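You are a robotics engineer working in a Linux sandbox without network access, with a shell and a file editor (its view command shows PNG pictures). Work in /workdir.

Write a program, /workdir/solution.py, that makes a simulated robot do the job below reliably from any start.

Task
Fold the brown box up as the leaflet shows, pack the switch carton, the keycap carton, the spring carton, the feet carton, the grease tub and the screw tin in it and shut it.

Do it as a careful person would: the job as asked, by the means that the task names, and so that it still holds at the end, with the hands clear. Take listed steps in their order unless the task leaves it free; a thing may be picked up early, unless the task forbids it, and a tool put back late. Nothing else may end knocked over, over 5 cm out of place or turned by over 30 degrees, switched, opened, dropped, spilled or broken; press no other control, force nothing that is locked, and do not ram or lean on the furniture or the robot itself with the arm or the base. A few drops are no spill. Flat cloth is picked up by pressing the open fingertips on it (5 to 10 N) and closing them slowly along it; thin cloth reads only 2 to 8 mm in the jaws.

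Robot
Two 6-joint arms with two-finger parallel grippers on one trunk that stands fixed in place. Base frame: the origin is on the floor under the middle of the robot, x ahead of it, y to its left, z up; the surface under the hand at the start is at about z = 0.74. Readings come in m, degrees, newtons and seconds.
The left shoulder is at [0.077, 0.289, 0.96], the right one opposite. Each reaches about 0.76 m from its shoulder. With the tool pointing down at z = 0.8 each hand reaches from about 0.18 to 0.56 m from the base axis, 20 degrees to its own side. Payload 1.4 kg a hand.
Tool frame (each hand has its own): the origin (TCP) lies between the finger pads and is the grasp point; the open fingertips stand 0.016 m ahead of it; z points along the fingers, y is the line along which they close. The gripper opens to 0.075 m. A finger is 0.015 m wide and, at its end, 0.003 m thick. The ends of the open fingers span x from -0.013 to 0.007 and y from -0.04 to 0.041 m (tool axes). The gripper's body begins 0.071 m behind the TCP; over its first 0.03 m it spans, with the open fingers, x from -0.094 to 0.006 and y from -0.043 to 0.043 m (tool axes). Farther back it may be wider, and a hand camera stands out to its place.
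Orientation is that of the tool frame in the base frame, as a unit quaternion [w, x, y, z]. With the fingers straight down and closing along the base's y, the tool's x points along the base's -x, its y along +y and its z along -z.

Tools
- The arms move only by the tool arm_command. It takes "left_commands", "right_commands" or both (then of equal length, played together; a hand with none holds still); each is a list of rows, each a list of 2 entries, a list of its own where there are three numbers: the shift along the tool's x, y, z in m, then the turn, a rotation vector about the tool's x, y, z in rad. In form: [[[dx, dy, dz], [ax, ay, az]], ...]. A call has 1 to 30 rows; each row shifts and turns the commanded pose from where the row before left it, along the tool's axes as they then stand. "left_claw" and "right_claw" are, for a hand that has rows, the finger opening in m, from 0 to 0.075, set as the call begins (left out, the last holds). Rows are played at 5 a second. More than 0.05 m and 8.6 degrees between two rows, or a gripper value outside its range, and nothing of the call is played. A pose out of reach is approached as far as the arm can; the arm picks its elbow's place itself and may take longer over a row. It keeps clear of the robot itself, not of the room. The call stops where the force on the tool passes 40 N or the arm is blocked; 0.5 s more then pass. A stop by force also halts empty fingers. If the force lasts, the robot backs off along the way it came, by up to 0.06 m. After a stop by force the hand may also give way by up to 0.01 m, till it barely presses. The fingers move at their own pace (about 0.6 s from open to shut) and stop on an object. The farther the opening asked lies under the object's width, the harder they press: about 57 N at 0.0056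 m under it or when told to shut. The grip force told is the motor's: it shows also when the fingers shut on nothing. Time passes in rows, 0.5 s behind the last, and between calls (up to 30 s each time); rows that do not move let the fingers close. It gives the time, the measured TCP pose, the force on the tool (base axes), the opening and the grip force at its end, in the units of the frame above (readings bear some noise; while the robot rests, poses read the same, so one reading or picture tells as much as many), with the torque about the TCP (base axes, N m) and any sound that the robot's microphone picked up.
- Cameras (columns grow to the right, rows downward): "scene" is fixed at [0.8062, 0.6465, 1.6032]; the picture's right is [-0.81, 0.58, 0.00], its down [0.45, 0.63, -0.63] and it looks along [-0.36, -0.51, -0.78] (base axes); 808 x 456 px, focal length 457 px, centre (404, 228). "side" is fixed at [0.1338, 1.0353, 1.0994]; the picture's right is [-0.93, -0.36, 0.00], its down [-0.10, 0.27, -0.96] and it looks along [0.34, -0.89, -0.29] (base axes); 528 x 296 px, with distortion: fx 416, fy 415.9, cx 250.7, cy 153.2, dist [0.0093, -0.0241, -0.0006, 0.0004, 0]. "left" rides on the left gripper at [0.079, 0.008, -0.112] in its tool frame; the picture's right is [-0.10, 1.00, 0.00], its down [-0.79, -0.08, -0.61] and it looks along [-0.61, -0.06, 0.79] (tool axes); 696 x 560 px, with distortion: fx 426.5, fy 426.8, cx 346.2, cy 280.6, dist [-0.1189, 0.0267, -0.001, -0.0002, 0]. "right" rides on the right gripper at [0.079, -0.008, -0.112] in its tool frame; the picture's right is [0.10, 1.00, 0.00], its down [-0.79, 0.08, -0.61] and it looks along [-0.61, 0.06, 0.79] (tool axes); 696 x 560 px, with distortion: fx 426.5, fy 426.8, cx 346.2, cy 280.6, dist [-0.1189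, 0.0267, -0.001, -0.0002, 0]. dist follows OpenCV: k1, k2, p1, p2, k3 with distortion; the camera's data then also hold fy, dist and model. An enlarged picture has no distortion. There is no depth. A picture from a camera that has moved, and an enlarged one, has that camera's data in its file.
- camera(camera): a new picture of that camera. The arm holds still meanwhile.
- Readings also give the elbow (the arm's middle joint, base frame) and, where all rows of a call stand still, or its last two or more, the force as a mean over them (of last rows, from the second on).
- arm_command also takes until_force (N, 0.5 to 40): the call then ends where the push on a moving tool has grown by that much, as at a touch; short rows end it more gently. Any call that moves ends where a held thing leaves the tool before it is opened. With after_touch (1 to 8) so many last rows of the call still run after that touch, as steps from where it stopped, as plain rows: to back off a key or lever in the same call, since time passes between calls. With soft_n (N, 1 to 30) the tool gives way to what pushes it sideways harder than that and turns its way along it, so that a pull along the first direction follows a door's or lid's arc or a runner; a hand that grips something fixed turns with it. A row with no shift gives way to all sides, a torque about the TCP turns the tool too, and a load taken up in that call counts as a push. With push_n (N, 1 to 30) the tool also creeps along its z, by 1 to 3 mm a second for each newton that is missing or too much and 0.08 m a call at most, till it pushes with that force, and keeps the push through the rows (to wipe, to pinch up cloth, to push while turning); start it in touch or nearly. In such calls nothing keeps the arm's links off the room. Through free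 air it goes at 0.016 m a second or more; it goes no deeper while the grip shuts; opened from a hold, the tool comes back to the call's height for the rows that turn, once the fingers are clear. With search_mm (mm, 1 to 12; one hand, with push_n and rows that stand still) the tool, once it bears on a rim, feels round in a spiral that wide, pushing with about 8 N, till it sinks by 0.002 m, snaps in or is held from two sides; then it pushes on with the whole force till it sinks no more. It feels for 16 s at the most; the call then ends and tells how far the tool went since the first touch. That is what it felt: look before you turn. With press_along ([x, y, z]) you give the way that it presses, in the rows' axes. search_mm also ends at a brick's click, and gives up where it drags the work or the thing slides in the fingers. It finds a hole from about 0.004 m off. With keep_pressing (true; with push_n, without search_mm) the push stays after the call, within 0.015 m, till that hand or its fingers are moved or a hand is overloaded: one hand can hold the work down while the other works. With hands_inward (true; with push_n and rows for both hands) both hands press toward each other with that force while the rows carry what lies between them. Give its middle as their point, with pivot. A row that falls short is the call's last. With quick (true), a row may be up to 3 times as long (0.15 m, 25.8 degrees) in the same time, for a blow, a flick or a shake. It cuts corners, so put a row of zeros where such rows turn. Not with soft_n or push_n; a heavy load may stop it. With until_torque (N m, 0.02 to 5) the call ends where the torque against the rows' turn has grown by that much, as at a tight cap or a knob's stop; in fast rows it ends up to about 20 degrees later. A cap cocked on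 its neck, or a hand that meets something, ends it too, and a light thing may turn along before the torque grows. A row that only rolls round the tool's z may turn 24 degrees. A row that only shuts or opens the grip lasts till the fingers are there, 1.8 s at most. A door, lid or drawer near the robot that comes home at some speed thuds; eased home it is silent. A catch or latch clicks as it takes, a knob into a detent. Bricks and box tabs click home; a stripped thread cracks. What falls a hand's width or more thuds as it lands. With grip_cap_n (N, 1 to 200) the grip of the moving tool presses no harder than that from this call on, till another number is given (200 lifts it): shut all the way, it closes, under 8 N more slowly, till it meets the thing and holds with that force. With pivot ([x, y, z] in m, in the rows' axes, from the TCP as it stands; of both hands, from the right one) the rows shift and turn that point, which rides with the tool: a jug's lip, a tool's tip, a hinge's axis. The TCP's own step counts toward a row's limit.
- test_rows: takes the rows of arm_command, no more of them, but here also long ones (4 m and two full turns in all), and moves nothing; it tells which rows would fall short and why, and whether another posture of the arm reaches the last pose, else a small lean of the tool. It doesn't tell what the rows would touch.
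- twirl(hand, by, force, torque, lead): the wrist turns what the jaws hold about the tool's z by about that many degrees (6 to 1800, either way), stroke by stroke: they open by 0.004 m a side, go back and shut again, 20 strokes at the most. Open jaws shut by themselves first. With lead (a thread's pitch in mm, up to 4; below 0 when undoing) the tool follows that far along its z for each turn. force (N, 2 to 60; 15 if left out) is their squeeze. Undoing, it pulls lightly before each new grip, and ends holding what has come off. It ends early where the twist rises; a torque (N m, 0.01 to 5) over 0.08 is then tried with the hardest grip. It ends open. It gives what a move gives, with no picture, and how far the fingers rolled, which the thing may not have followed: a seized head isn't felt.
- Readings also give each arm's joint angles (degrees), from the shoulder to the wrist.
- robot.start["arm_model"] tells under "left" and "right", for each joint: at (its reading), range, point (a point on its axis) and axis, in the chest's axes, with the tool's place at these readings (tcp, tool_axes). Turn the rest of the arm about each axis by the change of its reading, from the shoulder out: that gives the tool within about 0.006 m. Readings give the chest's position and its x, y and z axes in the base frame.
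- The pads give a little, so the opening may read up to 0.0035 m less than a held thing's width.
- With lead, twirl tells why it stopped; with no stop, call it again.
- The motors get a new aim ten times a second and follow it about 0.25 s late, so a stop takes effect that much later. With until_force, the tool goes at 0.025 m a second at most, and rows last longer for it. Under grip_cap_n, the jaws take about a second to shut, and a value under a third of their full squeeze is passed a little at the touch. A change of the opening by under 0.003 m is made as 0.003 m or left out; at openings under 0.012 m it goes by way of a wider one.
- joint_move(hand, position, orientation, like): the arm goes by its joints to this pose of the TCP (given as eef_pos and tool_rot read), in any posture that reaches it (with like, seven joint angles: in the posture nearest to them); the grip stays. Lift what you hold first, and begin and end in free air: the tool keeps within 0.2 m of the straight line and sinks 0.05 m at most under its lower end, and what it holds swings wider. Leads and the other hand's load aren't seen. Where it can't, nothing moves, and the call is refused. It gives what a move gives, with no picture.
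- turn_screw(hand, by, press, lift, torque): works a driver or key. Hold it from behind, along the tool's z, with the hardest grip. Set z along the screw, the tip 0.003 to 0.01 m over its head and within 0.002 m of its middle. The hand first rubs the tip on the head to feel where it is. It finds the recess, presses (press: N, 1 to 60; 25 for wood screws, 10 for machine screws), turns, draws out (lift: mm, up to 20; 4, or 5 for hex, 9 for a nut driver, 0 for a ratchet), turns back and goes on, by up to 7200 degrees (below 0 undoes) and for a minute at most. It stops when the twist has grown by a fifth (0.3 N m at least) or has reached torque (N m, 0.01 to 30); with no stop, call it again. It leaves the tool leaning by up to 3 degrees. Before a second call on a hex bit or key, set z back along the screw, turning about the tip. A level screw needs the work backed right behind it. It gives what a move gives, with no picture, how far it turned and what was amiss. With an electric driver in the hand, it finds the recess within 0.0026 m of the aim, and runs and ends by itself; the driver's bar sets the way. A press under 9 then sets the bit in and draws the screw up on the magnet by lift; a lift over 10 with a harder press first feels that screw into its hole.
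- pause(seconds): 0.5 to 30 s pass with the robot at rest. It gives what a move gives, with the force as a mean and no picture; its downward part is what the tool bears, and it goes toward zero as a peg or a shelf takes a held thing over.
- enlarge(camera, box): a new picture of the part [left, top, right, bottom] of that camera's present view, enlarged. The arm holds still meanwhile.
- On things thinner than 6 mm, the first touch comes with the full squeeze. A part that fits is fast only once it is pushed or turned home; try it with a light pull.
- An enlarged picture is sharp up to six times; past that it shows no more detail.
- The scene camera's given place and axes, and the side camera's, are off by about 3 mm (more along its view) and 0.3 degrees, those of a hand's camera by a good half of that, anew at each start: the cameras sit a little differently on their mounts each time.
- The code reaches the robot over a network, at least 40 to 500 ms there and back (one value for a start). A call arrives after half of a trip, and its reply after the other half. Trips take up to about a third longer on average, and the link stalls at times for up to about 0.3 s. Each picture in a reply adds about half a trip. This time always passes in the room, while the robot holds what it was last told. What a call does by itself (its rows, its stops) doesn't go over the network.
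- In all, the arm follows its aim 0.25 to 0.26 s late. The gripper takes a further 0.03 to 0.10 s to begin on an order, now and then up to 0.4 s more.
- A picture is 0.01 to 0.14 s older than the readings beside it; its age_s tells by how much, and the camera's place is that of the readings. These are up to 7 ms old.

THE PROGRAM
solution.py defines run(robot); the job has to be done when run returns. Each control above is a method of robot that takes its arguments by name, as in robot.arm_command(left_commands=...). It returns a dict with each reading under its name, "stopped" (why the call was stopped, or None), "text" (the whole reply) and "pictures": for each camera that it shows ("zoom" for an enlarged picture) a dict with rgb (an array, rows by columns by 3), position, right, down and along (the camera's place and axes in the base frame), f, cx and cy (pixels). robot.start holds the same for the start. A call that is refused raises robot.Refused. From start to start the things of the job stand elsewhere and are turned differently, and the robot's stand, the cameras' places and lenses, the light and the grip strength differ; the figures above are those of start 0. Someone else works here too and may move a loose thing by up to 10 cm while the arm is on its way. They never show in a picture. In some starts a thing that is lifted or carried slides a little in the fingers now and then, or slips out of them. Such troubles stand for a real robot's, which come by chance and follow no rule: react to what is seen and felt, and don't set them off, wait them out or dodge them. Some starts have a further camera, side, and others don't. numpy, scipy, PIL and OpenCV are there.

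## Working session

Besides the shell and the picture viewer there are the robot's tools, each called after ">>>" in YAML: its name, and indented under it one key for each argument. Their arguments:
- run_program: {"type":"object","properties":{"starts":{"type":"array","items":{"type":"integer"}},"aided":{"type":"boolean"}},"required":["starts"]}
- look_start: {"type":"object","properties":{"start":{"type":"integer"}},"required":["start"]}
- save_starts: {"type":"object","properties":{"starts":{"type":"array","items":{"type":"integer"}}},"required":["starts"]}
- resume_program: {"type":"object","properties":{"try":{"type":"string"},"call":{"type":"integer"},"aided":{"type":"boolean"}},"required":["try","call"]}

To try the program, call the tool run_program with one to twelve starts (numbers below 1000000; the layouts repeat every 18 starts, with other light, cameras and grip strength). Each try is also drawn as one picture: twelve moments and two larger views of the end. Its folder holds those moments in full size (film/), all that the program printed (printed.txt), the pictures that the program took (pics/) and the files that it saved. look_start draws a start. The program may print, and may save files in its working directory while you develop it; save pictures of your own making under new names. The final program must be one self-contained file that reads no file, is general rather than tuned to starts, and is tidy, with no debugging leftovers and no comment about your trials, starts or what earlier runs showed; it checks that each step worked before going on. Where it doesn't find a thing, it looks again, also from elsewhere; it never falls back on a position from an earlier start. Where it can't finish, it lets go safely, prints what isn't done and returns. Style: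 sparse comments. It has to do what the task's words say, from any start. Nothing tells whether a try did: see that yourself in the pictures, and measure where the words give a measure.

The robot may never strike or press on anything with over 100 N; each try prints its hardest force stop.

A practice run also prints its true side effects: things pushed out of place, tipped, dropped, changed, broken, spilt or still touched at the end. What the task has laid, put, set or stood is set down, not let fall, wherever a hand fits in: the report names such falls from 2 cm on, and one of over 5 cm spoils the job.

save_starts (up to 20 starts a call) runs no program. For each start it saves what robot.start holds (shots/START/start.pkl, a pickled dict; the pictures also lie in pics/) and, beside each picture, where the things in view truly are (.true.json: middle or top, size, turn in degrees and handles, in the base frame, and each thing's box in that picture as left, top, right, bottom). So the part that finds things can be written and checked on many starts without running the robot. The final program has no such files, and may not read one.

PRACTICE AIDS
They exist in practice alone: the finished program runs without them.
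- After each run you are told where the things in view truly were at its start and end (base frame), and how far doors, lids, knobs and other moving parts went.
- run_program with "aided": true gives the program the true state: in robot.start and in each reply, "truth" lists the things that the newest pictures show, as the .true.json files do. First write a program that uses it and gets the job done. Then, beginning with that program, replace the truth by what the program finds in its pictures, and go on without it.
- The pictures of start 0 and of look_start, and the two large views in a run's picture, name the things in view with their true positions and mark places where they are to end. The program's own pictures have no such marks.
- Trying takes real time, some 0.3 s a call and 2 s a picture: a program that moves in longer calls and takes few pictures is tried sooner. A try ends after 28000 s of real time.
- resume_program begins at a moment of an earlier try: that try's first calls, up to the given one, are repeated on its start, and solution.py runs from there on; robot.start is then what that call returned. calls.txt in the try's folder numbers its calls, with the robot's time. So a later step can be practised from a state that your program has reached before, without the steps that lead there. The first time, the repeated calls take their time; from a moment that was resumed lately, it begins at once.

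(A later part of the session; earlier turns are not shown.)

```bash
cd /workdir && ls && wc -l kin.py see.py things.py act.py job.py fold.py pack.py && cat mk.sh sum.py lg2.sh tl.sh
```

```text
__pycache__
act.py
all.py
b1.pkl
b2.pkl
bench.py
cal.pkl
d.py
dev.py
devbase.py
devvis.py
dr.sh
dry.py
dry18.txt
e1.py
e10.py
e11.py
e12.py
e13.py
e14.py
e15.py
e16.py
e17.py
e2.py
e3.py
e4.py
e5.py
e6.py
e7.py
e70.py
e71.py
e72.py
e8.py
e80.py
e81.py
e82.py
e83.py
e84.py
e85.py
e9.py
e90.py
e91.py
e92.py
ed.py
exp1.py
exp2.py
fold.py
fold_old.py
fold_v2.py
h1.py
h2.py
job.py
kin.py
last.sh
lg.sh
lg2.sh
lib.py
log.txt
mk.sh
o1.txt
o2.txt
p1.py
p2.py
p3.py
pack.py
pics
probe.npy
runs
see.py
see_v1.py
sh.py
sheet0.png
shots
solution.py
specs
start0
strict.py
sum.py
t1.py
t10.py
t11.py
t12.py
t13.py
t14.py
t15.py
t16.py
t17.py
t18.py
t19.py
t2.py
t20.py
t21.py
t22.py
t23.py
t24.py
t25.py
t26.py
t27.py
t28.py
t29.py
t3.py
t30.py
t31.py
t32.py
t33.py
t34.py
t35.py
t36.py
t37.py
t38.py
t39.py
t4.py
t40.py
t5.py
t50.py
t51.py
t52.py
t53.py
t6.py
t60.py
t7.py
t8.py
t9.py
things.py
tl.sh
tmp.png
tmp1.png
tmp2.png
tv.py
v.py
vis.py
   133 kin.py
   497 see.py
   135 things.py
   322 act.py
   381 job.py
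   699 fold.py
   238 pack.py
  2405 total
#!/bin/bash
# usage: mk.sh exp.py [run checkpoint]
cd /workdir
if [ -n "$2" ]; then R="('$2','$3')"; grep -h "CHECKPOINT $3 " runs/$2/log.txt; else R=None; fi
(cat kin.py see.py things.py act.py job.py fold.py pack.py devvis.py dev.py; echo "RESUME=$R"; cat $1) > solution.py
python3 -m py_compile solution.py
import sys,glob,os,re
n=int(sys.argv[1]); pat=sys.argv[2] if len(sys.argv)>2 else 'TROUBLE|Traceback|Error|TEXT'
runs=sorted(glob.glob('/workdir/runs/*'),key=lambda d:int(os.path.basename(d).split('_')[0]))[-n:]
for d in runs:
    L=open(d+'/log.txt').read().split('\n') if os.path.exists(d+'/log.txt') else []
    print('==',os.path.basename(d),' '.join(f'{l.split()[1]}:{l.split()[3]}' for l in L if l.startswith('CHECKPOINT')))
    for l in [l for l in L if re.search(pat,l) and 'stops so far' not in l][:25]:
        print('  ',re.sub(r'np\.\w+','',l)[:int(sys.argv[3]) if len(sys.argv)>3 else 150])
#!/bin/bash
# lg2.sh run from-regex lines cols
sed -n "/$2/,\$p" runs/$1/log.txt | sed -E 's/np\.(float|int)64//g; s/ [nf][bf]e=(8[89]|9[01])//g; s/\[\{.*\) ([-0-9.]+ of)/ \1/; s/ +/ /g; s/ tilt 0//; s/ push \[ ?-?0\. -?0\. -?0\. ?\]//' | grep -v -E '^ ?(File|~|\^|experiment|job.work|step\(\)|Traceback)' | cut -c1-${4:-170} | head -${3:-50}
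#!/bin/bash
# tl.sh from-regex lines cols : newest log, compact
./last.sh 2000 400 | sed -n "/$1/,\$p" | sed -E 's/np\.(float|int)64//g; s/ [nf][bf]e=(8[89]|9[01])//g; s/\[\{.*\) ([-0-9.]+ of)/ \1/; s/ +/ /g; s/ tilt 0//; s/ push \[ ?-?0\. -?0\. -?0\. ?\]//' | grep -v -E '^ ?(File|~|\^|experiment|job.work|step\(\)|Traceback)' | cut -c1-${3:-170} | head -${2:-50}
```

```bash
cd /workdir && grep -n "^class \|^def \|^    def " job.py fold.py pack.py act.py things.py see.py kin.py
```

```text
job.py:10:def leaning(degrees, toward, y):
job.py:16:def at(point, R, tip=TIP):
job.py:21:def crease(box, name):
job.py:28:def width(name):
job.py:33:def polar(r, degrees, along=0.0):
job.py:37:def astride(degrees, lean, flip):
job.py:43:def corner(lean, y=0.0):
job.py:48:def settled(rest, held, seconds):
job.py:53:def sweep(turn):
job.py:58:def stride(a, b, step):
job.py:62:def card_gap(box, points, names):
job.py:74:class Worker:
job.py:77:    def __init__(self, robot):
job.py:87:    def other(self, arm):
job.py:90:    def gap(self, arm, q, opening, box=None, touched=(), other=None):
job.py:111:    def choose(self, options, touched, what, avoid=None):
job.py:141:    def route(self, arm, goal, opening):
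job.py:174:    def travel(self, arm, T, claw=None):
job.py:181:    def approach(self, arm, aim, **spreads):
job.py:191:    def withdraw(self, arm, by=0.045):
job.py:198:    def home(self, arm):
job.py:201:    def vantage(self, arm, names):
job.py:212:    def pause(self, seconds):
job.py:217:    def find_blank(self):
job.py:228:    def survey(self):
job.py:266:    def calibrate(self, views):
job.py:297:    def overview(self, room=1.7):
job.py:302:    def look(self, *arms, afar=False, **spreads):
job.py:337:    def weigh(self, arm, spots, force, avoid=None):
job.py:360:    def unweigh(self):
job.py:366:    def rest(self, arm):
fold.py:11:def stationed(box, station):
fold.py:15:def apart(a, b):
fold.py:20:def blend(a, b, u):
fold.py:24:def tipped(box, degrees, hinge="back"):
fold.py:30:def bent(box, name, by):
fold.py:36:def squared(box, name):
fold.py:40:def slope(box):
fold.py:44:def spread(box):
fold.py:49:def face(box, name, r, off=0.0):
fold.py:54:class Grasp:
fold.py:57:    def __init__(self, name, r, along, slant, flip, inset=0.0):
fold.py:60:    def __repr__(self):
fold.py:63:    def tool(self, box, back=0.0, aside=0.0):
fold.py:69:def wall_grasps(name):
fold.py:75:class Folder(Worker):
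fold.py:76:    def inland(self, along=0.0):
fold.py:80:    def drag(self):
fold.py:109:    def hook(self):
fold.py:152:    def doubt(self, name, degrees):
fold.py:155:    def grips(self, arm):
fold.py:158:    def pinch(self, grasps, plans, aheads=(0,), arms=None, spots=None, avoid=None, also=()):
fold.py:200:    def check_holds(self):
fold.py:205:    def steer(self, arms, box, pushes=None, step=0.01, degrees=4.0):
fold.py:216:    def release(self, arm):
fold.py:221:    def carry(self, arm, place):
fold.py:234:    def bring(self, station, within=0.015):
fold.py:254:    def hold(self, arm, station, force=10):
fold.py:273:    def overbend(self, arm, name, to, rest):
fold.py:281:    def lever(self):
fold.py:301:    def side(self, name, station):
fold.py:336:    def sides(self):
fold.py:341:    def bend(self, name, grasps, least, angles, aheads=(0,), yields=(), **more):
fold.py:357:    def ears(self):
fold.py:372:    def front(self):
fold.py:401:    def roll(self):
fold.py:446:    def clamp(self):
fold.py:472:    def seat(self):
fold.py:506:    def wall(self):
fold.py:528:    def back(self):
fold.py:557:    def wings(self):
fold.py:566:    def tuck(self):
fold.py:587:    def unhand(self):
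fold.py:594:    def poke(self, point, lean, way, opening=0.0):
fold.py:599:    def prop(self):
fold.py:615:    def cradle(self, way, box, off=0.0):
fold.py:622:    def lower(self):
fold.py:642:    def insert(self, hold):
fold.py:669:    def close(self, hold):
fold.py:682:    def shut(self):
pack.py:9:def gripping(thing, turn, lean, lift=0.0):
pack.py:15:def inside(thing, margin=0.0):
pack.py:22:class Job(Folder):
pack.py:23:    def note(self, thing):
pack.py:31:    def forget(self, name):
pack.py:35:    def known(self):
pack.py:38:    def stocktake(self):
pack.py:63:    def spot(self, name, near):
pack.py:73:    def berth(self, thing, turn, lean, owners=BERTHS):
pack.py:87:    def grip_for(self, thing):
pack.py:103:    def take(self, name):
pack.py:134:    def set_down(self, thing, turn, lean):
pack.py:147:    def stow(self, thing, turn, lean):
pack.py:164:    def pack(self, name):
pack.py:181:    def let_go(self):
pack.py:210:    def work(self):
act.py:10:def surface(solids, step=0.009):
act.py:29:class Trouble(Exception):
act.py:33:class NoWay(Trouble):
act.py:37:def between(A, B, u):
act.py:42:def line(A, B, step=0.03, degrees=7.0):
act.py:49:def shifted(T, by):
act.py:53:def spine(joints):
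act.py:57:class Arm:
act.py:60:    def __init__(self, name, start):
act.py:72:    def update(self, reply):
act.py:78:    def restart(self, q=None):
act.py:84:    def true(self, q):
act.py:88:    def now(self):
act.py:92:    def goal(self):
act.py:96:    def miss(self):
act.py:100:    def joints(self, T):
act.py:103:    def room(self, q):
act.py:108:    def plan(self, path):
act.py:121:    def lag(self):
act.py:127:    def aim(self):
act.py:135:    def give(self, way):
act.py:141:    def missing(self, way):
act.py:145:    def bow(self):
act.py:149:    def advance(self, q, push):
act.py:155:    def bones(self, q):
act.py:162:    def solids(self, q):
act.py:167:    def cloud(self, q, opening):
act.py:173:    def hull(self, poses=None):
act.py:180:class Rig:
act.py:183:    def __init__(self, robot):
act.py:190:    def call(self, control, **arguments):
act.py:205:    def send(self, aims, claws, **options):
act.py:237:    def play(self, paths, claws=None, pushes=None, **options):
act.py:258:    def move(self, arm, *goals, step=0.03, degrees=7.0, claw=None, push=None, **options):
act.py:264:    def press(self, arm, push, rows=2):
act.py:267:    def track(self, arm, T, ways, claw=None, share=0.0):
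act.py:277:    def grip(self, arm, claw, rows=3, **options):
act.py:280:    def settle(self, arm, within=0.0008, tries=4):
act.py:291:    def swing(self, arm, T):
act.py:300:    def picture(self, name, around=None, size=None):
things.py:14:class Thing:
things.py:15:    def __init__(self, name, T, size=None, score=0.0):
things.py:20:    def middle(self):
things.py:24:    def top(self):
things.py:28:    def round(self):
things.py:31:    def width(self, turn):
things.py:35:    def at(self, T):
things.py:38:    def gap(self, points):
things.py:43:    def edges(self):
things.py:57:def tint(light, name):
things.py:65:def patches(view, name):
things.py:79:def circle(view, middle, radius):
things.py:84:def footing(view, middle):
things.py:90:def outline_scores(view, maps, thing, shifts):
things.py:105:def find_things(view, name, near=None):
things.py:132:def shine(view, thing):
see.py:11:def _blank():
see.py:15:    def mirrored(half):
see.py:49:class Box(dict):
see.py:52:    def __init__(self, *args, **values):
see.py:56:    def but(self, *args, **values):
see.py:62:    def frame(self):
see.py:66:    def panels(self):
see.py:74:def _free_edges(step=0.006):
see.py:91:def _within(outline, points, margin=0.0):
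see.py:102:class View:
see.py:105:    def __init__(self, picture, T=None):
see.py:117:    def pixels(self, points, T=None):
see.py:129:    def sample(self, image, uv):
see.py:135:    def shows(self, uv, margin=3):
see.py:140:    def hide(self, solids):
see.py:148:def block(x, y, z):
see.py:152:def hand_solids(opening, grow=0.0):
see.py:167:def edge_points(box):
see.py:175:def unblocked(box, eye, points, own):
see.py:189:def seen_edges(view, box, T, panels=None):
see.py:208:def profiles(view, uv, out, reach):
see.py:218:def nudge(T, d, about):
see.py:224:def adjust(views, model, count, reaches, panels=None):
see.py:257:def find_steps(view, uv, out, reach, strength_of):
see.py:270:def robust_step(misses, x, weights, reach):
see.py:280:def fit(views, box, free, loose, reaches=(8, 5, 3, 2, 2), panels=None):
see.py:290:    def model(x):
see.py:301:def tally(report, names=NAMES):
see.py:306:def share(report, names=NAMES):
see.py:311:def merit(report):
see.py:315:def best_fit(views, boxes, free, loose, reaches, panels=None):
see.py:329:def offspring(name):
see.py:333:def likely(views, box, name, shown):
see.py:353:def fit_folds(views, box, free, loose):
see.py:368:def refit(views, box, free, loose):
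see.py:370:    def attempt(free):
see.py:389:def lineage(name):
see.py:393:def edge_maps(view, blur, grey=None):
see.py:407:def map_score(view, maps, uv, out):
see.py:416:def seek_camera(view, box, pixels=60, degrees=6):
see.py:438:def seek_box(view, box, span=0.16, degrees=45):
see.py:462:def finger_outline(opening):
see.py:478:def fit_mount(views, mount, opening):
see.py:482:    def camera(x):
kin.py:18:def unit(v):
kin.py:23:def rot(axis, degrees):
kin.py:27:def rotvec(R):
kin.py:31:def from_quat(q):
kin.py:35:def to_quat(R):
kin.py:40:def pose(p, R=None):
kin.py:48:def inv(T):
kin.py:52:def apply(T, p):
kin.py:56:def frame(z, y):
kin.py:62:def turn_about(point, axis, angle):
kin.py:68:class Chain:
kin.py:71:    def __init__(self, model, chest):
kin.py:88:    def links(self, q):
kin.py:95:    def forward(self, q):
kin.py:98:    def jacobian(self, q):
kin.py:108:    def guess(self, goal):
kin.py:124:    def solve(self, goal, q):
```

```bash
cd /workdir && cat pack.py
```

```text
# ---------------------------------------------------------------- packing

BERTHS = {"switch carton": (43, 30), "keycap carton": (-56, 28), "spring carton": (-5, 36),
          "feet carton": (-56, -24), "grease tub": (48, -24), "screw tin": (-4, -18)}


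def gripping(thing, turn, lean, lift=0.0):
    """The pose that holds a thing by its sides, turned and leaning that far."""
    low = max(0.003, thing.size[2] - 0.02) + 0.008 * math.sin(math.radians(lean))
    return at(1000 * (thing.middle + EZ * (low + lift - thing.size[2] / 2)), thing.T[:3, :3] @ rot(EZ, turn) @ leaning(lean, 0, 90))


def inside(thing, margin=0.0):
    """Whether a thing, given in the box's frame, keeps clear of where the wings and the tuck go."""
    half = thing.size / 2 if thing.round else np.abs(thing.T[:3, :3]) @ thing.size / 2
    (x, y, _), (dx, dy, _) = thing.middle, half + margin
    return abs(x) + dx < 0.088 and y - dy > -0.06 and y + dy < 0.08


class Job(Folder):
    def note(self, thing):
        own = thing.at(inv(self.box.frame) @ thing.T)
        self.forget(thing.name)
        if inside(own):
            self.packed[thing.name] = own
        else:
            self.loose[thing.name] = thing

    def forget(self, name):
        self.loose.pop(name, None)
        self.packed.pop(name, None)

    def known(self):
        return {name: thing.at(self.box.frame @ thing.T) for name, thing in self.packed.items()} | self.loose

    def stocktake(self):
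        """Looks, from one place after another, for the things whose place isn't known."""
        arm = self.right
        places = [((400, -130, 950), 0, 0), ((380, 30, 930), 10, 45), ((460, -170, 920), 15, 20), None,
                  ((330, -280, 950), 0, -20), ((300, -60, 950), 0, 30), ((480, -30, 930), 25, 35), ((420, 110, 950), 20, 50)]
        for place in places:
            missing = [name for name in SIZES if name not in self.known()]
            if not missing:
                return
            T = self.home(arm) if place is None else at(place[0], leaning(place[1], place[2], place[2] + 90))
            if self.gap(arm, arm.joints(T), OPEN) < 0.01:
                continue
            self.travel(arm, T, OPEN)
            view = self.rig.picture("right") if place else self.rig.picture("scene", np.array([0.46, -0.05, TABLE]), 0.5)
            for name in missing:
                found = [thing for thing in find_things(view, name)
                         if all(np.linalg.norm(thing.middle - other.middle) > 0.024 for other in self.known().values())]
                if name == ROUND[0] and ROUND[1] in missing:
                    found = sorted(found[:2], key=lambda thing: shine(view, thing)) if len(found) > 1 else []
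                elif name == ROUND[1] and ROUND[0] not in self.known():
                    found = []
                if found:
                    self.note(found[0])
            keep(self, view)

    def spot(self, name, near):
        """Finds a thing anew with the hand's camera, near where it was."""
        view = self.rig.picture("right")
        found = sorted(find_things(view, name, near), key=lambda thing: np.linalg.norm(thing.middle - near))
        self.forget(name)
        if found:
            self.note(found[0])
        keep(self, view, name)
        return bool(found)

    def berth(self, thing, turn, lean, owners=BERTHS):
        """A place in the box for a thing held that way, in the box's frame."""
        arm, options, points = self.right, [], next(thing.edges()) * [1, 1, 0]
        for owner, dx, dy in itertools.product(owners, (0, -4, 4, -9, 9), (0, -4, 4, -9, 9)):
            x, y = np.add(BERTHS[owner], (dx, dy)) / 1000
            for yaw in range(0, 360, 30 if thing.round else 90):
                own = thing.at(pose([x, y, (CARD + thing.size[2]) / 2], rot(EZ, yaw - turn)))
                rim = apply(own.T, points)
                if inside(own, 0.006) and all(other.gap(rim) > 0.006 for other in self.packed.values()):
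                    placed = own.at(self.box.frame @ own.T)
                    options.append((1.5 * math.hypot(dx, dy) + 40 * (owner != thing.name), arm, own,
                                    [(gripping(placed, turn, lean, lift), thing.width(turn) + 0.008, self.box) for lift in (0, 0.035, 0.08)]))
        return self.choose(options, ("table", "base", thing.name), f"a place for the {thing.name}")[1]

    def grip_for(self, thing):
        """How to take a thing so that it can also be set into the box: turn, lean, opening."""
        arm = self.right
        for owners, lean, axis in itertools.product(([thing.name], BERTHS), (15, 25, 30, 5, 35, 42), (0,) if thing.round else (0, 90)):
            width = thing.size[1 - axis // 90]
            options = [(300 * (0.024 - more) + 5 * np.linalg.norm(rotvec(arm.goal[:3, :3].T @ gripping(thing, turn, lean)[:3, :3])),
                        arm, (turn, lean, width + more), [(gripping(thing, turn, lean, lift), width + more, self.box) for lift in (0, 0.07)])
                       for turn in range(axis, 360, 15 if thing.round else 180) for more in (0.024, 0.012)]
            try:
                way = self.choose(options, ("table", "board", "base", thing.name), f"the {thing.name}")[1]
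                self.berth(thing, *way[:2], owners)
                return way
            except NoWay:
                continue
        raise NoWay(f"no hand gets at the {thing.name}")

    def take(self, name):
        """Lifts a thing by its sides; gives where it stood and how it is held, or None if it isn't where it was."""
        rig, arm = self.rig, self.right
        arm.contact = TIP
        for _ in range(4):
            thing = self.loose[name]
            turn, lean, opening = self.grip_for(thing)
            self.travel(arm, gripping(thing, turn, lean, 0.07), opening)
            if not self.spot(name, thing.middle) or name in self.packed:
                return None
            seen = self.loose[name]
            turn += min((0,) if seen.round else (0, 180), key=lambda by: -np.trace(gripping(seen, turn + by, lean)[:3, :3].T @ arm.goal[:3, :3]))
            if np.linalg.norm(seen.middle - thing.middle) < 0.012 and (seen.size == thing.size).all() and \
                    np.linalg.norm(rotvec(gripping(seen, turn, lean)[:3, :3].T @ arm.goal[:3, :3])) < 0.25:
                break
        else:
            raise Trouble(f"the {name} isn't seen clearly")
        self.forget(name)
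        rig.move(arm, gripping(seen, turn, lean, 0.03), step=0.015)
        rig.settle(arm, 0.0015)
        rig.move(arm, gripping(seen, turn, lean), step=0.008)
        if arm.miss[2] > 0.002:
            rig.move(arm, shifted(arm.goal, -min(arm.miss[2], 0.008) * EZ), step=0.004)
        rig.grip(arm, 0.0, 7, grip_cap_n=20)
        state(self, arm)
        if abs(arm.opening - seen.width(turn)) > 0.006:
            raise Trouble(f"the {name} was missed")
        arm.load = apply(inv(gripping(seen, turn, lean)) @ seen.T, block(*np.outer(seen.size, (-0.5, 0, 0.5))))
        rig.move(arm, gripping(seen, turn, lean, 0.012), gripping(seen, turn, lean, 0.06), step=0.01)
        return seen, turn, lean

    def set_down(self, thing, turn, lean):
        rig, arm = self.rig, self.right
        rig.move(arm, gripping(thing, turn, lean, 0.08), gripping(thing, turn, lean, 0.03), step=0.015)
        rig.settle(arm, 0.0015, 2)
        rig.move(arm, gripping(thing, turn, lean, 0.008), gripping(thing, turn, lean, -0.002), step=0.005)
        state(self, arm)
        rig.grip(arm, min(arm.opening + 0.009, OPEN), 3)
        arm.load = arm.load[:0]
        rig.move(arm, gripping(thing, turn, lean, 0.025), step=0.008)
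        rig.move(arm, gripping(thing, turn, lean, 0.08), step=0.015)
        rig.grip(arm, OPEN)
        self.spot(thing.name, thing.middle)

    def stow(self, thing, turn, lean):
        """Sets a lifted thing down in the box or, failing that, back where it stood."""
        arm, place = self.right, thing
        try:
            own = self.berth(thing, turn, lean)
            self.travel(arm, gripping(own.at(self.box.frame @ own.T), turn, lean, 0.08))
            before = self.box
            self.look(arm)
            if apart(before, self.box) > 0.01:
                own = self.berth(thing, turn, lean)
            place = own.at(self.box.frame @ own.T)
        finally:
            if arm.opening > 0.012:
                self.travel(arm, gripping(place, turn, lean, 0.08))
                self.set_down(place, turn, lean)
            arm.load = arm.load[:0]

    def pack(self, name):
        self.unhand()
        for _ in range(4):
            self.bring("packing", 0.025)
            self.stocktake()
            self.stock = BOARD + 0.002
            if name in self.packed:
                return
            if name not in self.loose:
                raise Trouble(f"the {name} is nowhere to be seen")
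            held = self.take(name)
            if held:
                self.stow(*held)
        raise Trouble(f"the {name} doesn't get into the box")

    # ------------------------------------------------------------ the whole job

    def let_go(self):
        """Opens both hands and takes them out of the way; the one that holds the box down lowers it and goes last."""
        rig = self.rig
        if list(self.holds) == [self.right] and "front" not in self.locked:
            # An inner wall that springs back would clamp the fingers, and the box would rise with them.
            with contextlib.suppress(Trouble):
                self.weigh(self.left, [("lid", x, 160) for x in (0, -50, 50)], 9)
        last = self.weight or next(iter(self.holds), self.left)
        arms = (self.other(last), last)
        self.box = self.box.but({name: 90 for name in NAMES[1:] if self.box[name] > 110})
        for arm in arms:
            if arm is last and arm in self.holds and abs(self.box["roll"]) > 5 and not arm.adrift:
                with contextlib.suppress(Trouble):
                    self.steer([arm], self.box.but(z=0, roll=0, pitch=0), degrees=2)
            self.holds.pop(arm, None)
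            arm.load = arm.load[:0]
            with contextlib.suppress(Trouble):
                rig.press(arm, 0 * EZ, 4)
                rig.grip(arm, min(arm.opening + 0.02, OPEN), grip_cap_n=200)
            with contextlib.suppress(Trouble):
                if arm.adrift:
                    rig.swing(arm, arm.now)
                if self.gap(arm, arm.q, arm.claw) < 0.025 or arm.now[2, 3] < TABLE + 0.06:
                    self.withdraw(arm)
        self.box, self.weight = self.box.but(z=0, roll=0, pitch=0), None
        for arm in arms + arms[:1]:
            with contextlib.suppress(Trouble):
                self.rest(arm)

    def work(self):
        ears, lid = [name for name in NAMES if name.endswith("ear")], ["back", "lid", "tuck"]
        steps = [("finding the blank", self.survey, []), ("raising the sides", self.sides, ["near", "far"]),
                 ("folding the ears in", self.ears, ears), ("making the front wall", self.wall, ["near", "front", "rim", "inner"]),
                 ("raising the lid", self.back, lid), ("folding the wings", self.wings, lid + ["near wing", "far wing"]),
                 ("folding the tuck", self.tuck, lid)]
        steps += [(f"packing the {name}", functools.partial(self.pack, name), []) for name in SIZES]
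        steps += [("shutting the box", self.shut, lid)]
        for i, (what, step, creases) in enumerate(steps):
            if i < self.first: continue  # dev
            for attempt in range(5):
                self.troubled = attempt > 0
                try:
                    if attempt and i:
                        spreads = {name: 4 if name in ("rim", "inner", "lid") else LOST for name in creases if name not in self.locked}
                        self.look(*[self.left, self.right] * bool(spreads), afar=True, **spreads)
                    step()
                    break
                except Trouble as trouble:
                    print(f"Trouble {what}: {trouble}.")
                    log('TROUBLE', what, trouble); snap(self, 'trouble', size=0.5); state(self, self.left); state(self, self.right)
                    if STRICT: raise  # dev
                    self.let_go()
            else:
                print("Not done: " + ", ".join(step[0] for step in steps[i:]) + ".")
                return
            self.first = i + 1; save(self, str(i))  # dev
            if i == self.last: return  # dev
        print("The box is folded, packed and shut.")
```

```bash
cd /workdir && sed -n 105,150p fold.py && sed -n 370,528p fold.py
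```

```text
            self.box = moved
            self.look(arm, x=0.015, y=0.015, yaw=5)
        raise Trouble("the blank doesn't slide")

    def hook(self):
        """With the near side jutting over the table's edge, one fingertip bears on its crease while the other lifts it from below."""
        rig, arm, rest = self.rig, self.left, max(self.box["near"], 0.0)

        def tool(way, opening, degrees, lift=0.0):
            along, lean, flip = way[:3]
            return crease(self.box, "near") @ at((-3, along, 1.5 + lift), astride(degrees, lean, flip), corner(lean, -flip * opening / 2))

        def jaws(first):
            """The openings that pass the side's edge and that meet it."""
            return min((polar(50, rest)[0] + 13) / polar(1, first)[2], 74), 4.5 + polar(50, 90 - first + rest)[0]

        options = []
        for way in itertools.product(range(-60, 61, 15), (0, 10, -10, 20, -20, 30), (1, -1), (60, 66, 72, 82), (140, 136, 132, 127)):
            (first, last), (wide, narrow) = way[3:], jaws(way[3])
            if 8 < self.inland(way[0]) < 30 and 17 < 90 - first + rest < 46:
                keys = [(tool(way, wide, first, lift), wide / 1000, self.box) for lift in (0, 40)]
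                keys += [(tool(way, narrow, last), narrow / 1000, self.box.but(near=rest + last - first))]
                options.append((0.2 * abs(way[1]) + abs(self.inland(way[0]) - 19) - 0.7 * (last - first), arm, way, keys))
        way = self.choose(options, ("near", "base", "edge"), "the near side's edge")[1]
        (first, last), (wide, narrow) = way[3:], jaws(way[3])
        arm.contact = corner(way[1], -way[2] * wide / 2)
        self.approach(arm, lambda: (tool(way, wide, first, 55), wide / 1000), near=3)
        rig.move(arm, tool(way, wide, first, 7), step=0.012)
        rig.settle(arm)
        rig.move(arm, tool(way, wide, first), step=0.003)
        rig.press(arm, -9 * EZ, 4)
        tilt(self, arm, "near")
        rig.play({arm: [tool(way, narrow, first)] * 8}, {arm: 0.0}, grip_cap_n=4)
        narrow = 1000 * arm.opening
        arm.contact = corner(way[1], -way[2] * narrow / 2)
        tilt(self, arm, "near"); snap(self, 'shut')
        for degrees in np.linspace(first, last, 4)[1:]:
            rig.move(arm, tool(way, narrow, degrees), degrees=3, claw=0.0)
            tilt(self, arm, "near"); snap(self, f'{degrees:.0f}')
        self.pause(16)
        self.box["near"] = settled(rest, rest + last - first, 16)
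        rig.move(arm, tool(way, narrow, 100), degrees=4)
        rig.play({arm: [tool(way, 72, 100)] * 3}, {arm: 0.072}, grip_cap_n=200)
        rig.press(arm, 0 * EZ, 4)
        rig.move(arm, tool(way, 72, 100, 10), tool(way, 72, 95, 55), step=0.015)
        self.look(arm, near=8)
        self.rest(self.right)

    def front(self):
        """The left hand tips the box so that the right can take the flat front by its faces and raise it."""
        rig, left, right = self.rig, self.left, self.right
        if self.box["front"] > 30:
            return
        self.hold(left, "front", 0)
        flat = self.box
        self.steer([left], tipped(flat, 14), {left: 1.0 * EZ}, degrees=2)
        self.look(roll=3, pitch=2, z=0.002, front=1, back=3)
        flat = flat.but({key: self.box[key] for key in ("x", "y", "yaw")})
        grasps = [(0.1 * abs(slant) + 0.05 * abs(along), Grasp("inner", 30, along, slant, flip))
                  for along in (0, -20, 20, -40, 40) for slant in (0, 15, -15, 30, -30) for flip in (1, -1)]
        plans = [(-1.0 * less, [flat.but(front=40, rim=3, inner=7), flat.but(front=90, inner=less)]) for less in (0, -6, -12, -18)]
        half, up = self.pinch(grasps, plans, (20, 27, 34), [right])[1]
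        right.contact = TIP + 0.037 * EZ
        self.steer([left, right], half, {left: -12 * EZ, right: 3 * half.panels()["front"][:3, 2]})
        for u in np.minimum(np.arange(1, 33) / 18, 1):
            box = blend(half, up, u)
            rig.track(right, self.holds[right].tool(box), [(box.panels()["front"][:3, 2], 0, 7)], share=0.4)
        self.box = up
        snap(self, 'front up', size=0.4); state(self, left); state(self, right)
        self.steer([right], up.but(front=settled(0, 90, 99)), {right: 0 * EZ, left: -12 * EZ})
        right.contact = TIP
        self.release(right)
        self.rest(right)
        self.look(front=8, rim=3, inner=8)
        if self.box["front"] < 30:
            raise Trouble("the front wall won't stay up")

    def roll(self):
        """A finger rolls the inner wall over the ears, with the other finger behind the front wall."""
        rig, arm = self.rig, self.right

        def shape(angle):
            first = self.box
            upright = first.but(front=90, rim=first["rim"] + 14, inner=first["inner"] + 8)
            marks = [first, upright] + [first.but(front=front, rim=rim, inner=total - front - rim) for total, front, rim in (
                (165, 90, 58), (180, 86, 70), (225, 88, 85), (270, 90, 90)) if total > slope(upright)]
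            front, rim = (np.interp(angle, list(map(slope, marks)), [mark[name] for mark in marks]) for name in ("front", "rim"))
            return first.but(front=front, rim=rim, inner=angle - front - rim)

        def hand(angle):
            return [np.interp(angle, (50, 130, 180, 200, 225, 240), values) for values in (
                (42, 30, 22, 18, 7, 0), (27, 27, 29, 30, 35, 39), (0.01, 0.05, 0.05, 0.045, 0.037, 0.031))]

        def tool(way, angle=0.0, back=0.0):
            angle = max(angle, slope(self.box))
            (along, slant, flip), (lean, r, opening), box = way, hand(angle), shape(angle)
            point = polar(r, box["inner"], along) + polar(1.5 + back, box["inner"] - 90)
            R = box.frame[:3, :3] @ rot(EX, lean) @ rot(EY, slant) @ frame(-EZ, flip * EY)
            return at(1000 * apply(crease(box, "inner"), point / 1000), R, TIP + EY * flip * opening / 2)

        angles = np.maximum((0, 115, 165, 200, 240), slope(self.box))
        options = [(0.1 * abs(way[1]) + 0.05 * abs(way[0]), arm, way, [(tool(way, a), hand(a)[2], shape(a)) for a in angles])
                   for way in itertools.product((0, -15, 15), (0, -10, 10, -20), (1, -1))]
        way = self.choose(options, ("front", "rim", "inner", "near front ear", "far front ear"), "the inner wall")[1]
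        self.approach(arm, lambda: (tool(way, back=20) @ pose(-0.02 * EZ), hand(slope(self.box))[2]), front=4, rim=3, inner=4)
        rig.move(arm, tool(way, back=12), tool(way, back=4), step=0.008)
        inward = self.box.frame[:3, 1]
        for angle in np.r_[np.arange(0, 163, 5.5), np.arange(165, 241, 3.75)]:
            if angle > slope(self.box) + 2:
                least, most = (np.interp(angle, (130, 160, 175, 230), values) for values in ((0, 0, -2, -2), (2, 1, 0, 1)))
                arm.contact = TIP + EY * way[2] * arm.opening / 2
                rig.track(arm, tool(way, angle), [(inward, least, most), (EZ, -8 if angle < 222 else -3, 2)], hand(angle)[2], 0.4)
                if angle in (195, 225): state(self, arm); snap(self, f'{angle:.0f}', (0, -70, 30), 0.25)
        state(self, arm)
        if (arm.now - arm.goal)[2, 3] > 0.02:
            raise Trouble("the inner wall doesn't go down")
        self.box = shape(270)
        arm.contact = TIP
        upright = at(1000 * apply(self.box.frame, (way[0] / 1000, -0.078, 0.018)), arm.goal[:3, :3])
        self.holds[arm] = Grasp("front", 18, way[0], way[1], way[2], 3.5)
        rig.play({arm: [shifted(upright, 0.005 * inward)] + [upright] * 3}, {arm: 0.0}, {arm: 0 * EZ}, grip_cap_n=200)

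    def clamp(self):
        """Works the inner wall over the base and holds it lightly, with the hand slanting away from the far end."""
        rig, arm, B, grasp = self.rig, self.right, self.box.frame, self.holds[self.right]

        def tool(slant, inward=0.0, lean=0.0, height=12.0):
            return B @ at((min(grasp.along, 0) - 12, inward - 78, height), rot(EX, lean) @ rot(EY, slant) @ frame(-EZ, grasp.flip * EY))

        options = [(0.5 * slant + lean, arm, (slant, lean), [(tool(slant, 8, lean), 0.028, self.box), (tool(slant), 0.009, self.box)])
                   for slant in (-40, -35, -30) for lean in (-11, -8, -5)]
        slant, lean = self.choose(options, list(WALLED) + ["base", "table"], "the front wall")[1]
        for _ in range(4):
            # Jaws that shut at a tilt lift the inner wall as they right themselves.
            rig.move(arm, tool(slant, 7, 0, 14), tool(slant, 8, lean), degrees=4, claw=0.028, push=-2 * EZ)
            rig.play({arm: [tool(slant, 4, lean)] + [tool(slant, 0, lean)] * 4}, {arm: 0.0})
            state(self, arm)
            rig.move(arm, tool(slant), degrees=3)
            state(self, arm); fine(self, 'in')
            if arm.opening < 0.0099:
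                break
        else:
            raise Trouble("the inner wall doesn't pass over the base")
        rig.grip(arm, 0.0, 6, grip_cap_n=8)
        rig.press(arm, -8 * EZ, 3)
        self.box.update(WALLED, rim=70, inner=110)
        self.look(x=0.012, yaw=4)

    def seat(self):
        """The left hand presses on the wall's top till the tabs click into their slots; the right lets go under that load."""
        rig, arm = self.rig, self.left

        def tool(way, lift=0.0):
            return self.box.frame @ at((way[0], -76, 56 + lift), leaning(*way[1:]))

        ways = itertools.product((86, 76), (0, 10, 20), range(-180, 180, 45), range(-180, 180, 30))
        options = [(0.5 * way[1] + 6 * abs(math.sin(math.radians(way[3]))), arm, way, [(tool(way, lift), 0, self.box) for lift in (0, 35)])
                   for way in ways]
        way = self.choose(options, list(WALLED), "the top of the front wall")[1]
        arm.contact = TIP
        for _ in range(3):
            self.approach(arm, lambda: (tool(way, 35), 0.0))
            rig.move(arm, tool(way, 9), step=0.008)
            rig.settle(arm)
            rig.move(arm, tool(way), step=0.003)
            self.weight = arm
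            for force in (8, 22):
                if arm.miss[2] > -0.012:
                    rig.press(arm, -force * EZ, 5)
            state(self, arm); fine(self, 'top')
            if arm.miss[2] > -0.012:
                break
            self.unweigh()
        else:
            raise Trouble("the left hand slips off the front wall")
        self.release(self.right)
        fine(self, 'let go')
        if rig.clicks < 2:
            rig.press(arm, -30 * EZ, 4)
            state(self, arm); fine(self, 'harder')
        self.unweigh()

    def wall(self):
        """Makes the double front wall."""
        if slope(self.box) < 255:
            self.front()
            self.hold(self.left, "roll")
            self.rig.clicks = 0
            self.roll()
            self.release(self.left)
            self.rest(self.left)
            save(self, 'rolled')  # dev
            self.clamp()
            self.seat()
            self.rest(self.right)
            self.rest(self.left)
            if self.rig.clicks < 2:
                self.look(self.right, afar=True, front=LOST, rim=4, inner=4)
                if self.box["front"] < 80 or slope(self.box) < 255:
                    raise Trouble("the tabs are not in their slots")
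        self.box.update(WALLED)
        self.locked.update(WALLED)
        self.look()

    def back(self):
```

```bash
cd /workdir && sed -n 528,699p fold.py
```

```text
    def back(self):
        """The right hand tips the box by its front wall, so that the left can take the flat lid by its tuck and raise it."""
        left, right = self.left, self.right
        if self.box["back"] + self.box["lid"] > 38:
            return
        self.hold(right, "roll", 2)
        flat = self.box
        self.steer([right], tipped(flat, -16), degrees=2)
        self.look(roll=3, pitch=2, z=0.002, back=3, lid=3, tuck=3)
        flat = flat.but({key: self.box[key] for key in ("x", "y", "yaw")})
        grasps = [(0.1 * abs(slant) + 0.05 * abs(along), Grasp("tuck", 24, along, slant, flip))
                  for along in (0, -25, 25, -50, 50) for slant in (0, 15, -15, 30, -30, 45, -45) for flip in (1, -1)]
        plans = [(90 - to, [flat.but(back=35, lid=8, tuck=6), flat.but(back=to, lid=12, tuck=8), flat.but(back=42, lid=to - 22, tuck=4)])
                 for to in (88, 82, 76)]
        avoid = right.hull([right.goal, self.holds[right].tool(flat)])
        half, up, bowed = self.pinch(grasps, plans, (10, 17, 24, 31), [left], avoid=avoid)[1]
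        self.steer([left, right], half, {right: -10 * EZ, left: half.panels()["back"][:3, :3] @ (0, 1.5, 0.8)})
        self.steer([left], up, {left: up.panels()["back"][:3, :3] @ (0, 2, 0.7)})
        self.pause(14)
        snap(self, 'back up', (0, 100, 50), 0.5); state(self, left); state(self, right)
        self.steer([left], bowed, {left: bowed.panels()["lid"][:3, :3] @ (0, -3, 0.8)})
        self.pause(14)
        self.steer([left], up.but(back=34, lid=27, tuck=2), {left: 0 * EZ})
        self.release(left)
        self.rest(left)
        self.look(left, afar=True, back=8, lid=8, tuck=4)
        if self.box["back"] + self.box["lid"] < 38:
            raise Trouble("the lid won't stay up")

    def wings(self):
        for name in ("near wing", "far wing"):
            if name not in self.locked:
                self.hold(self.right, name)
                top = np.sign(crease(self.box, name)[:3, 1] @ self.box.panels()["lid"][:3, 1])
                grasps = [(0.3 * abs(slant - 75), Grasp(name, 36, 62 * top, -slant * top, top)) for slant in range(65, 101, 5)]
                self.bend(name, grasps, 86, (160, 155, 150), (0, 15, 30, 38, 45), dict(tuck=-30), also=("lid", "tuck"))
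                self.rest(self.left)

    def tuck(self):
        """Bends the tuck only so far that it will still press on the inner wall and keep the lid shut."""
        if self.box["tuck"] > 50:
            return
        self.hold(self.right, "near wing")
        loose = self.box
        grasps = [(0.1 * abs(slant) + 0.05 * abs(along), Grasp("tuck", 24, along, slant, flip))
                  for along in (0, -25, 25) for slant in (0, 15, -15, 30, -30) for flip in (1, -1)]
        plans = [(0.3 * (35 - slope + less), [loose.but(back=slope - 10, lid=10, tuck=114), bent(loose, "lid", -less).but(tuck=66)])
                 for slope in (35, 27, 20, 14) for less in (0, 12, 24)]
        arm, (low, free) = self.pinch(grasps, plans, (0, 10, 20), [self.left])
        self.steer([arm], low, degrees=3)
        snap(self, 'tuck', (0, 150, 50), 0.5); state(self, arm)
        self.pause(14)
        self.steer([arm], free, degrees=4)
        self.release(arm)
        self.rest(arm)
        self.look(arm, afar=True, back=8, lid=8, tuck=8)
        if self.box["tuck"] < 50:
            raise Trouble("the tuck won't stay folded")

    def unhand(self):
        """The right hand leaves the box where it is to be packed and shut."""
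        if self.right in self.holds:
            self.carry(self.right, stationed(self.box, "packing"))
            self.release(self.right)
            self.look(self.right)

    def poke(self, point, lean, way, opening=0.0):
        """The pose in which the front finger touches a point, leaning toward the box's back; way is slant and flip."""
        R = self.box.frame[:3, :3] @ rot(EX, lean) @ rot(EY, way[0]) @ frame(-EZ, way[1] * EY)
        return at(1000 * point, R, TIP - EY * way[1] * opening / 2)

    def prop(self):
        """The right hand plants its shut fingers on the table against the front, so that the box can't slide that way."""
        arm = self.right

        def tool(way, off):
            return self.poke(apply(self.box.frame, np.array([0, -86 - off, off - 1.5]) / 1000), way[2], way)

        options = [(0.1 * abs(way[0]) + 0.3 * abs(way[2] - 50), arm, way, [(tool(way, off), 0, self.box) for off in (35, 2)])
                   for way in itertools.product((0, 15, -15, 30, -30), (1, -1), (40, 50, 58))]
        way = self.choose(options, ["table", "base", "front"] + ["board"] * self.troubled, "the foot of the box")[1]
        arm.contact = TIP
        self.approach(arm, lambda: (tool(way, 35), 0.0))
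        self.rig.move(arm, tool(way, 6), tool(way, 0), step=0.008)
        self.rig.press(arm, -9 * EZ, 4)
        self.weight = arm

    def cradle(self, way, box, off=0.0):
        """The pose with one fingertip on the lid and the other, if the hand can lean that far, behind the back wall."""
        r = max(67 - 10 * math.cos(math.radians(box["lid"])), np.interp(box["back"] + box["lid"], (45, 105), (136, 55)))
        upper = face(box, "lid", r, off)
        span = (upper - face(box, "back", 43, off)) @ box.frame[:3, :3]
        return self.poke(upper, -min(way[2], math.degrees(math.atan2(span[2], -span[1]))), way, spread(box))

    def lower(self):
        """The left hand rights the back wall, then leads the wings in between the sides."""
        rig, arm, loose = self.rig, self.left, self.box
        corners = [loose] + [loose.but(back=max(back, loose["back"]), lid=max(lid, loose["lid"]))
                             for back, lid in ((68, 48), (90, 32), (90, 32), (90, 61), (90, 61))]
        states = [blend(a, b, (i + 1) / n) for a, b, n in zip(corners, corners[1:], (12, 8, 4, 11, 2)) for i in range(n)]
        options = [(0.2 * abs(way[0]) + 0.5 * abs(way[2] - 66), arm, way,
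                    [(self.cradle(way, loose, 15), spread(loose), loose)]
                    + [(self.cradle(way, box), spread(box), box) for box in states[::4] + [loose.but(back=90, lid=90, tuck=90)]])
                   for way in itertools.product((0, 10, -10, 20, -20, 30, -30), (1, -1), (56, 60, 66))]
        way = self.choose(options, ("back", "lid", "tuck"), "the lid's back")[1]
        arm.contact = TIP
        self.travel(arm, self.cradle(way, loose, 15), spread(loose))
        rig.move(arm, self.cradle(way, loose), step=0.008)
        for i, box in enumerate(states):
            rig.track(arm, self.cradle(way, box, 1), [(-loose.frame[:3, 1], 0, np.interp(box["lid"], (50, 61), (4, 1.5))), (EZ, -5, 3)], spread(box))
            if i in (23,): snap(self, f'lower {i}', (0, 50, 60), 0.3); state(self, arm)
        self.box = states[-1]
        return way

    def insert(self, hold):
        """A right fingertip folds the tuck and guides it while the left hand lowers it in behind the inner wall."""
        rig, left, right = self.rig, self.left, self.right
        self.unweigh()
        folded, entered = self.box.but(lid=61, tuck=124), self.box.but(lid=78, tuck=108)

        def tool(way, box, off=0.0):
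            return self.poke(face(box, "tuck", np.interp(box["lid"], (68, 78), (32, 27)), off), 45, way)

        options = [(0.1 * abs(way[0]), right, way, [(tool(way, self.box, 25), 0, self.box)] + [(tool(way, box), 0, box) for box in (folded, entered)])
                   for way in itertools.product((0, 10, -10, 20, -20), (1, -1))]
        way = self.choose(options, ("tuck", "lid", "rim", "inner", "front"), "the tuck")[1]
        self.travel(right, tool(way, self.box, 25), 0.0)
        inward = self.box.frame[:3, 1]
        rig.move(right, tool(way, self.box, 4), step=0.006)
        for a, b, n in ((self.box, folded, 12), (folded, folded, 2), (folded, entered, 9)):
            for u in np.arange(1, n + 1) / n:
                box = blend(a, b, u)
                rig.track(right, tool(way, box), [(inward, 0, 6), (EZ, -3, 2)])
                rig.track(left, self.cradle(hold, box, 2), [(inward, -7, -0.9 * inward @ right.push), (EZ, -9, 2)])
            if a is not self.box: snap(self, 'tucking', (0, -40, 60), 0.25); state(self, right); state(self, left)
            if inward @ right.miss < -0.011:
                raise Trouble("the tuck doesn't go in")
        self.box = entered
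        rig.play({right: [right.goal] * 4}, pushes={right: 0 * EZ, left: left.push * EZ})
        self.withdraw(right, 0.025)

    def close(self, hold):
        """The left hand presses the lid level."""
        rig, arm = self.rig, self.left
        for lid in np.linspace(self.box["lid"], 90, 9):
            rig.track(arm, self.cradle(hold, self.box.but(lid=lid)), [(EZ, -10, 2)])
        state(self, arm)
        if arm.miss[2] > 0.012:
            raise Trouble("the lid doesn't go down")
        self.box.update(lid=90, tuck=90)
        self.pause(15)
        rig.press(arm, 0 * EZ, 4)
        self.withdraw(arm)

    def shut(self):
        if self.box["back"] + self.box["lid"] > 176:
            return
        self.tuck()
        self.unhand()
        self.bring("packing", 0.03)
        self.prop()
        hold = self.lower()
        if self.box["lid"] < 76:
            self.insert(hold)
        self.unweigh()
        self.close(hold)
        self.rest(self.left)
        self.rest(self.right)
        self.pause(10)
        self.look(self.right, afar=True, back=LOST, lid=4, tuck=4)
        if self.box["back"] + self.box["lid"] < 176:
            raise Trouble("the lid doesn't stay shut")
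```

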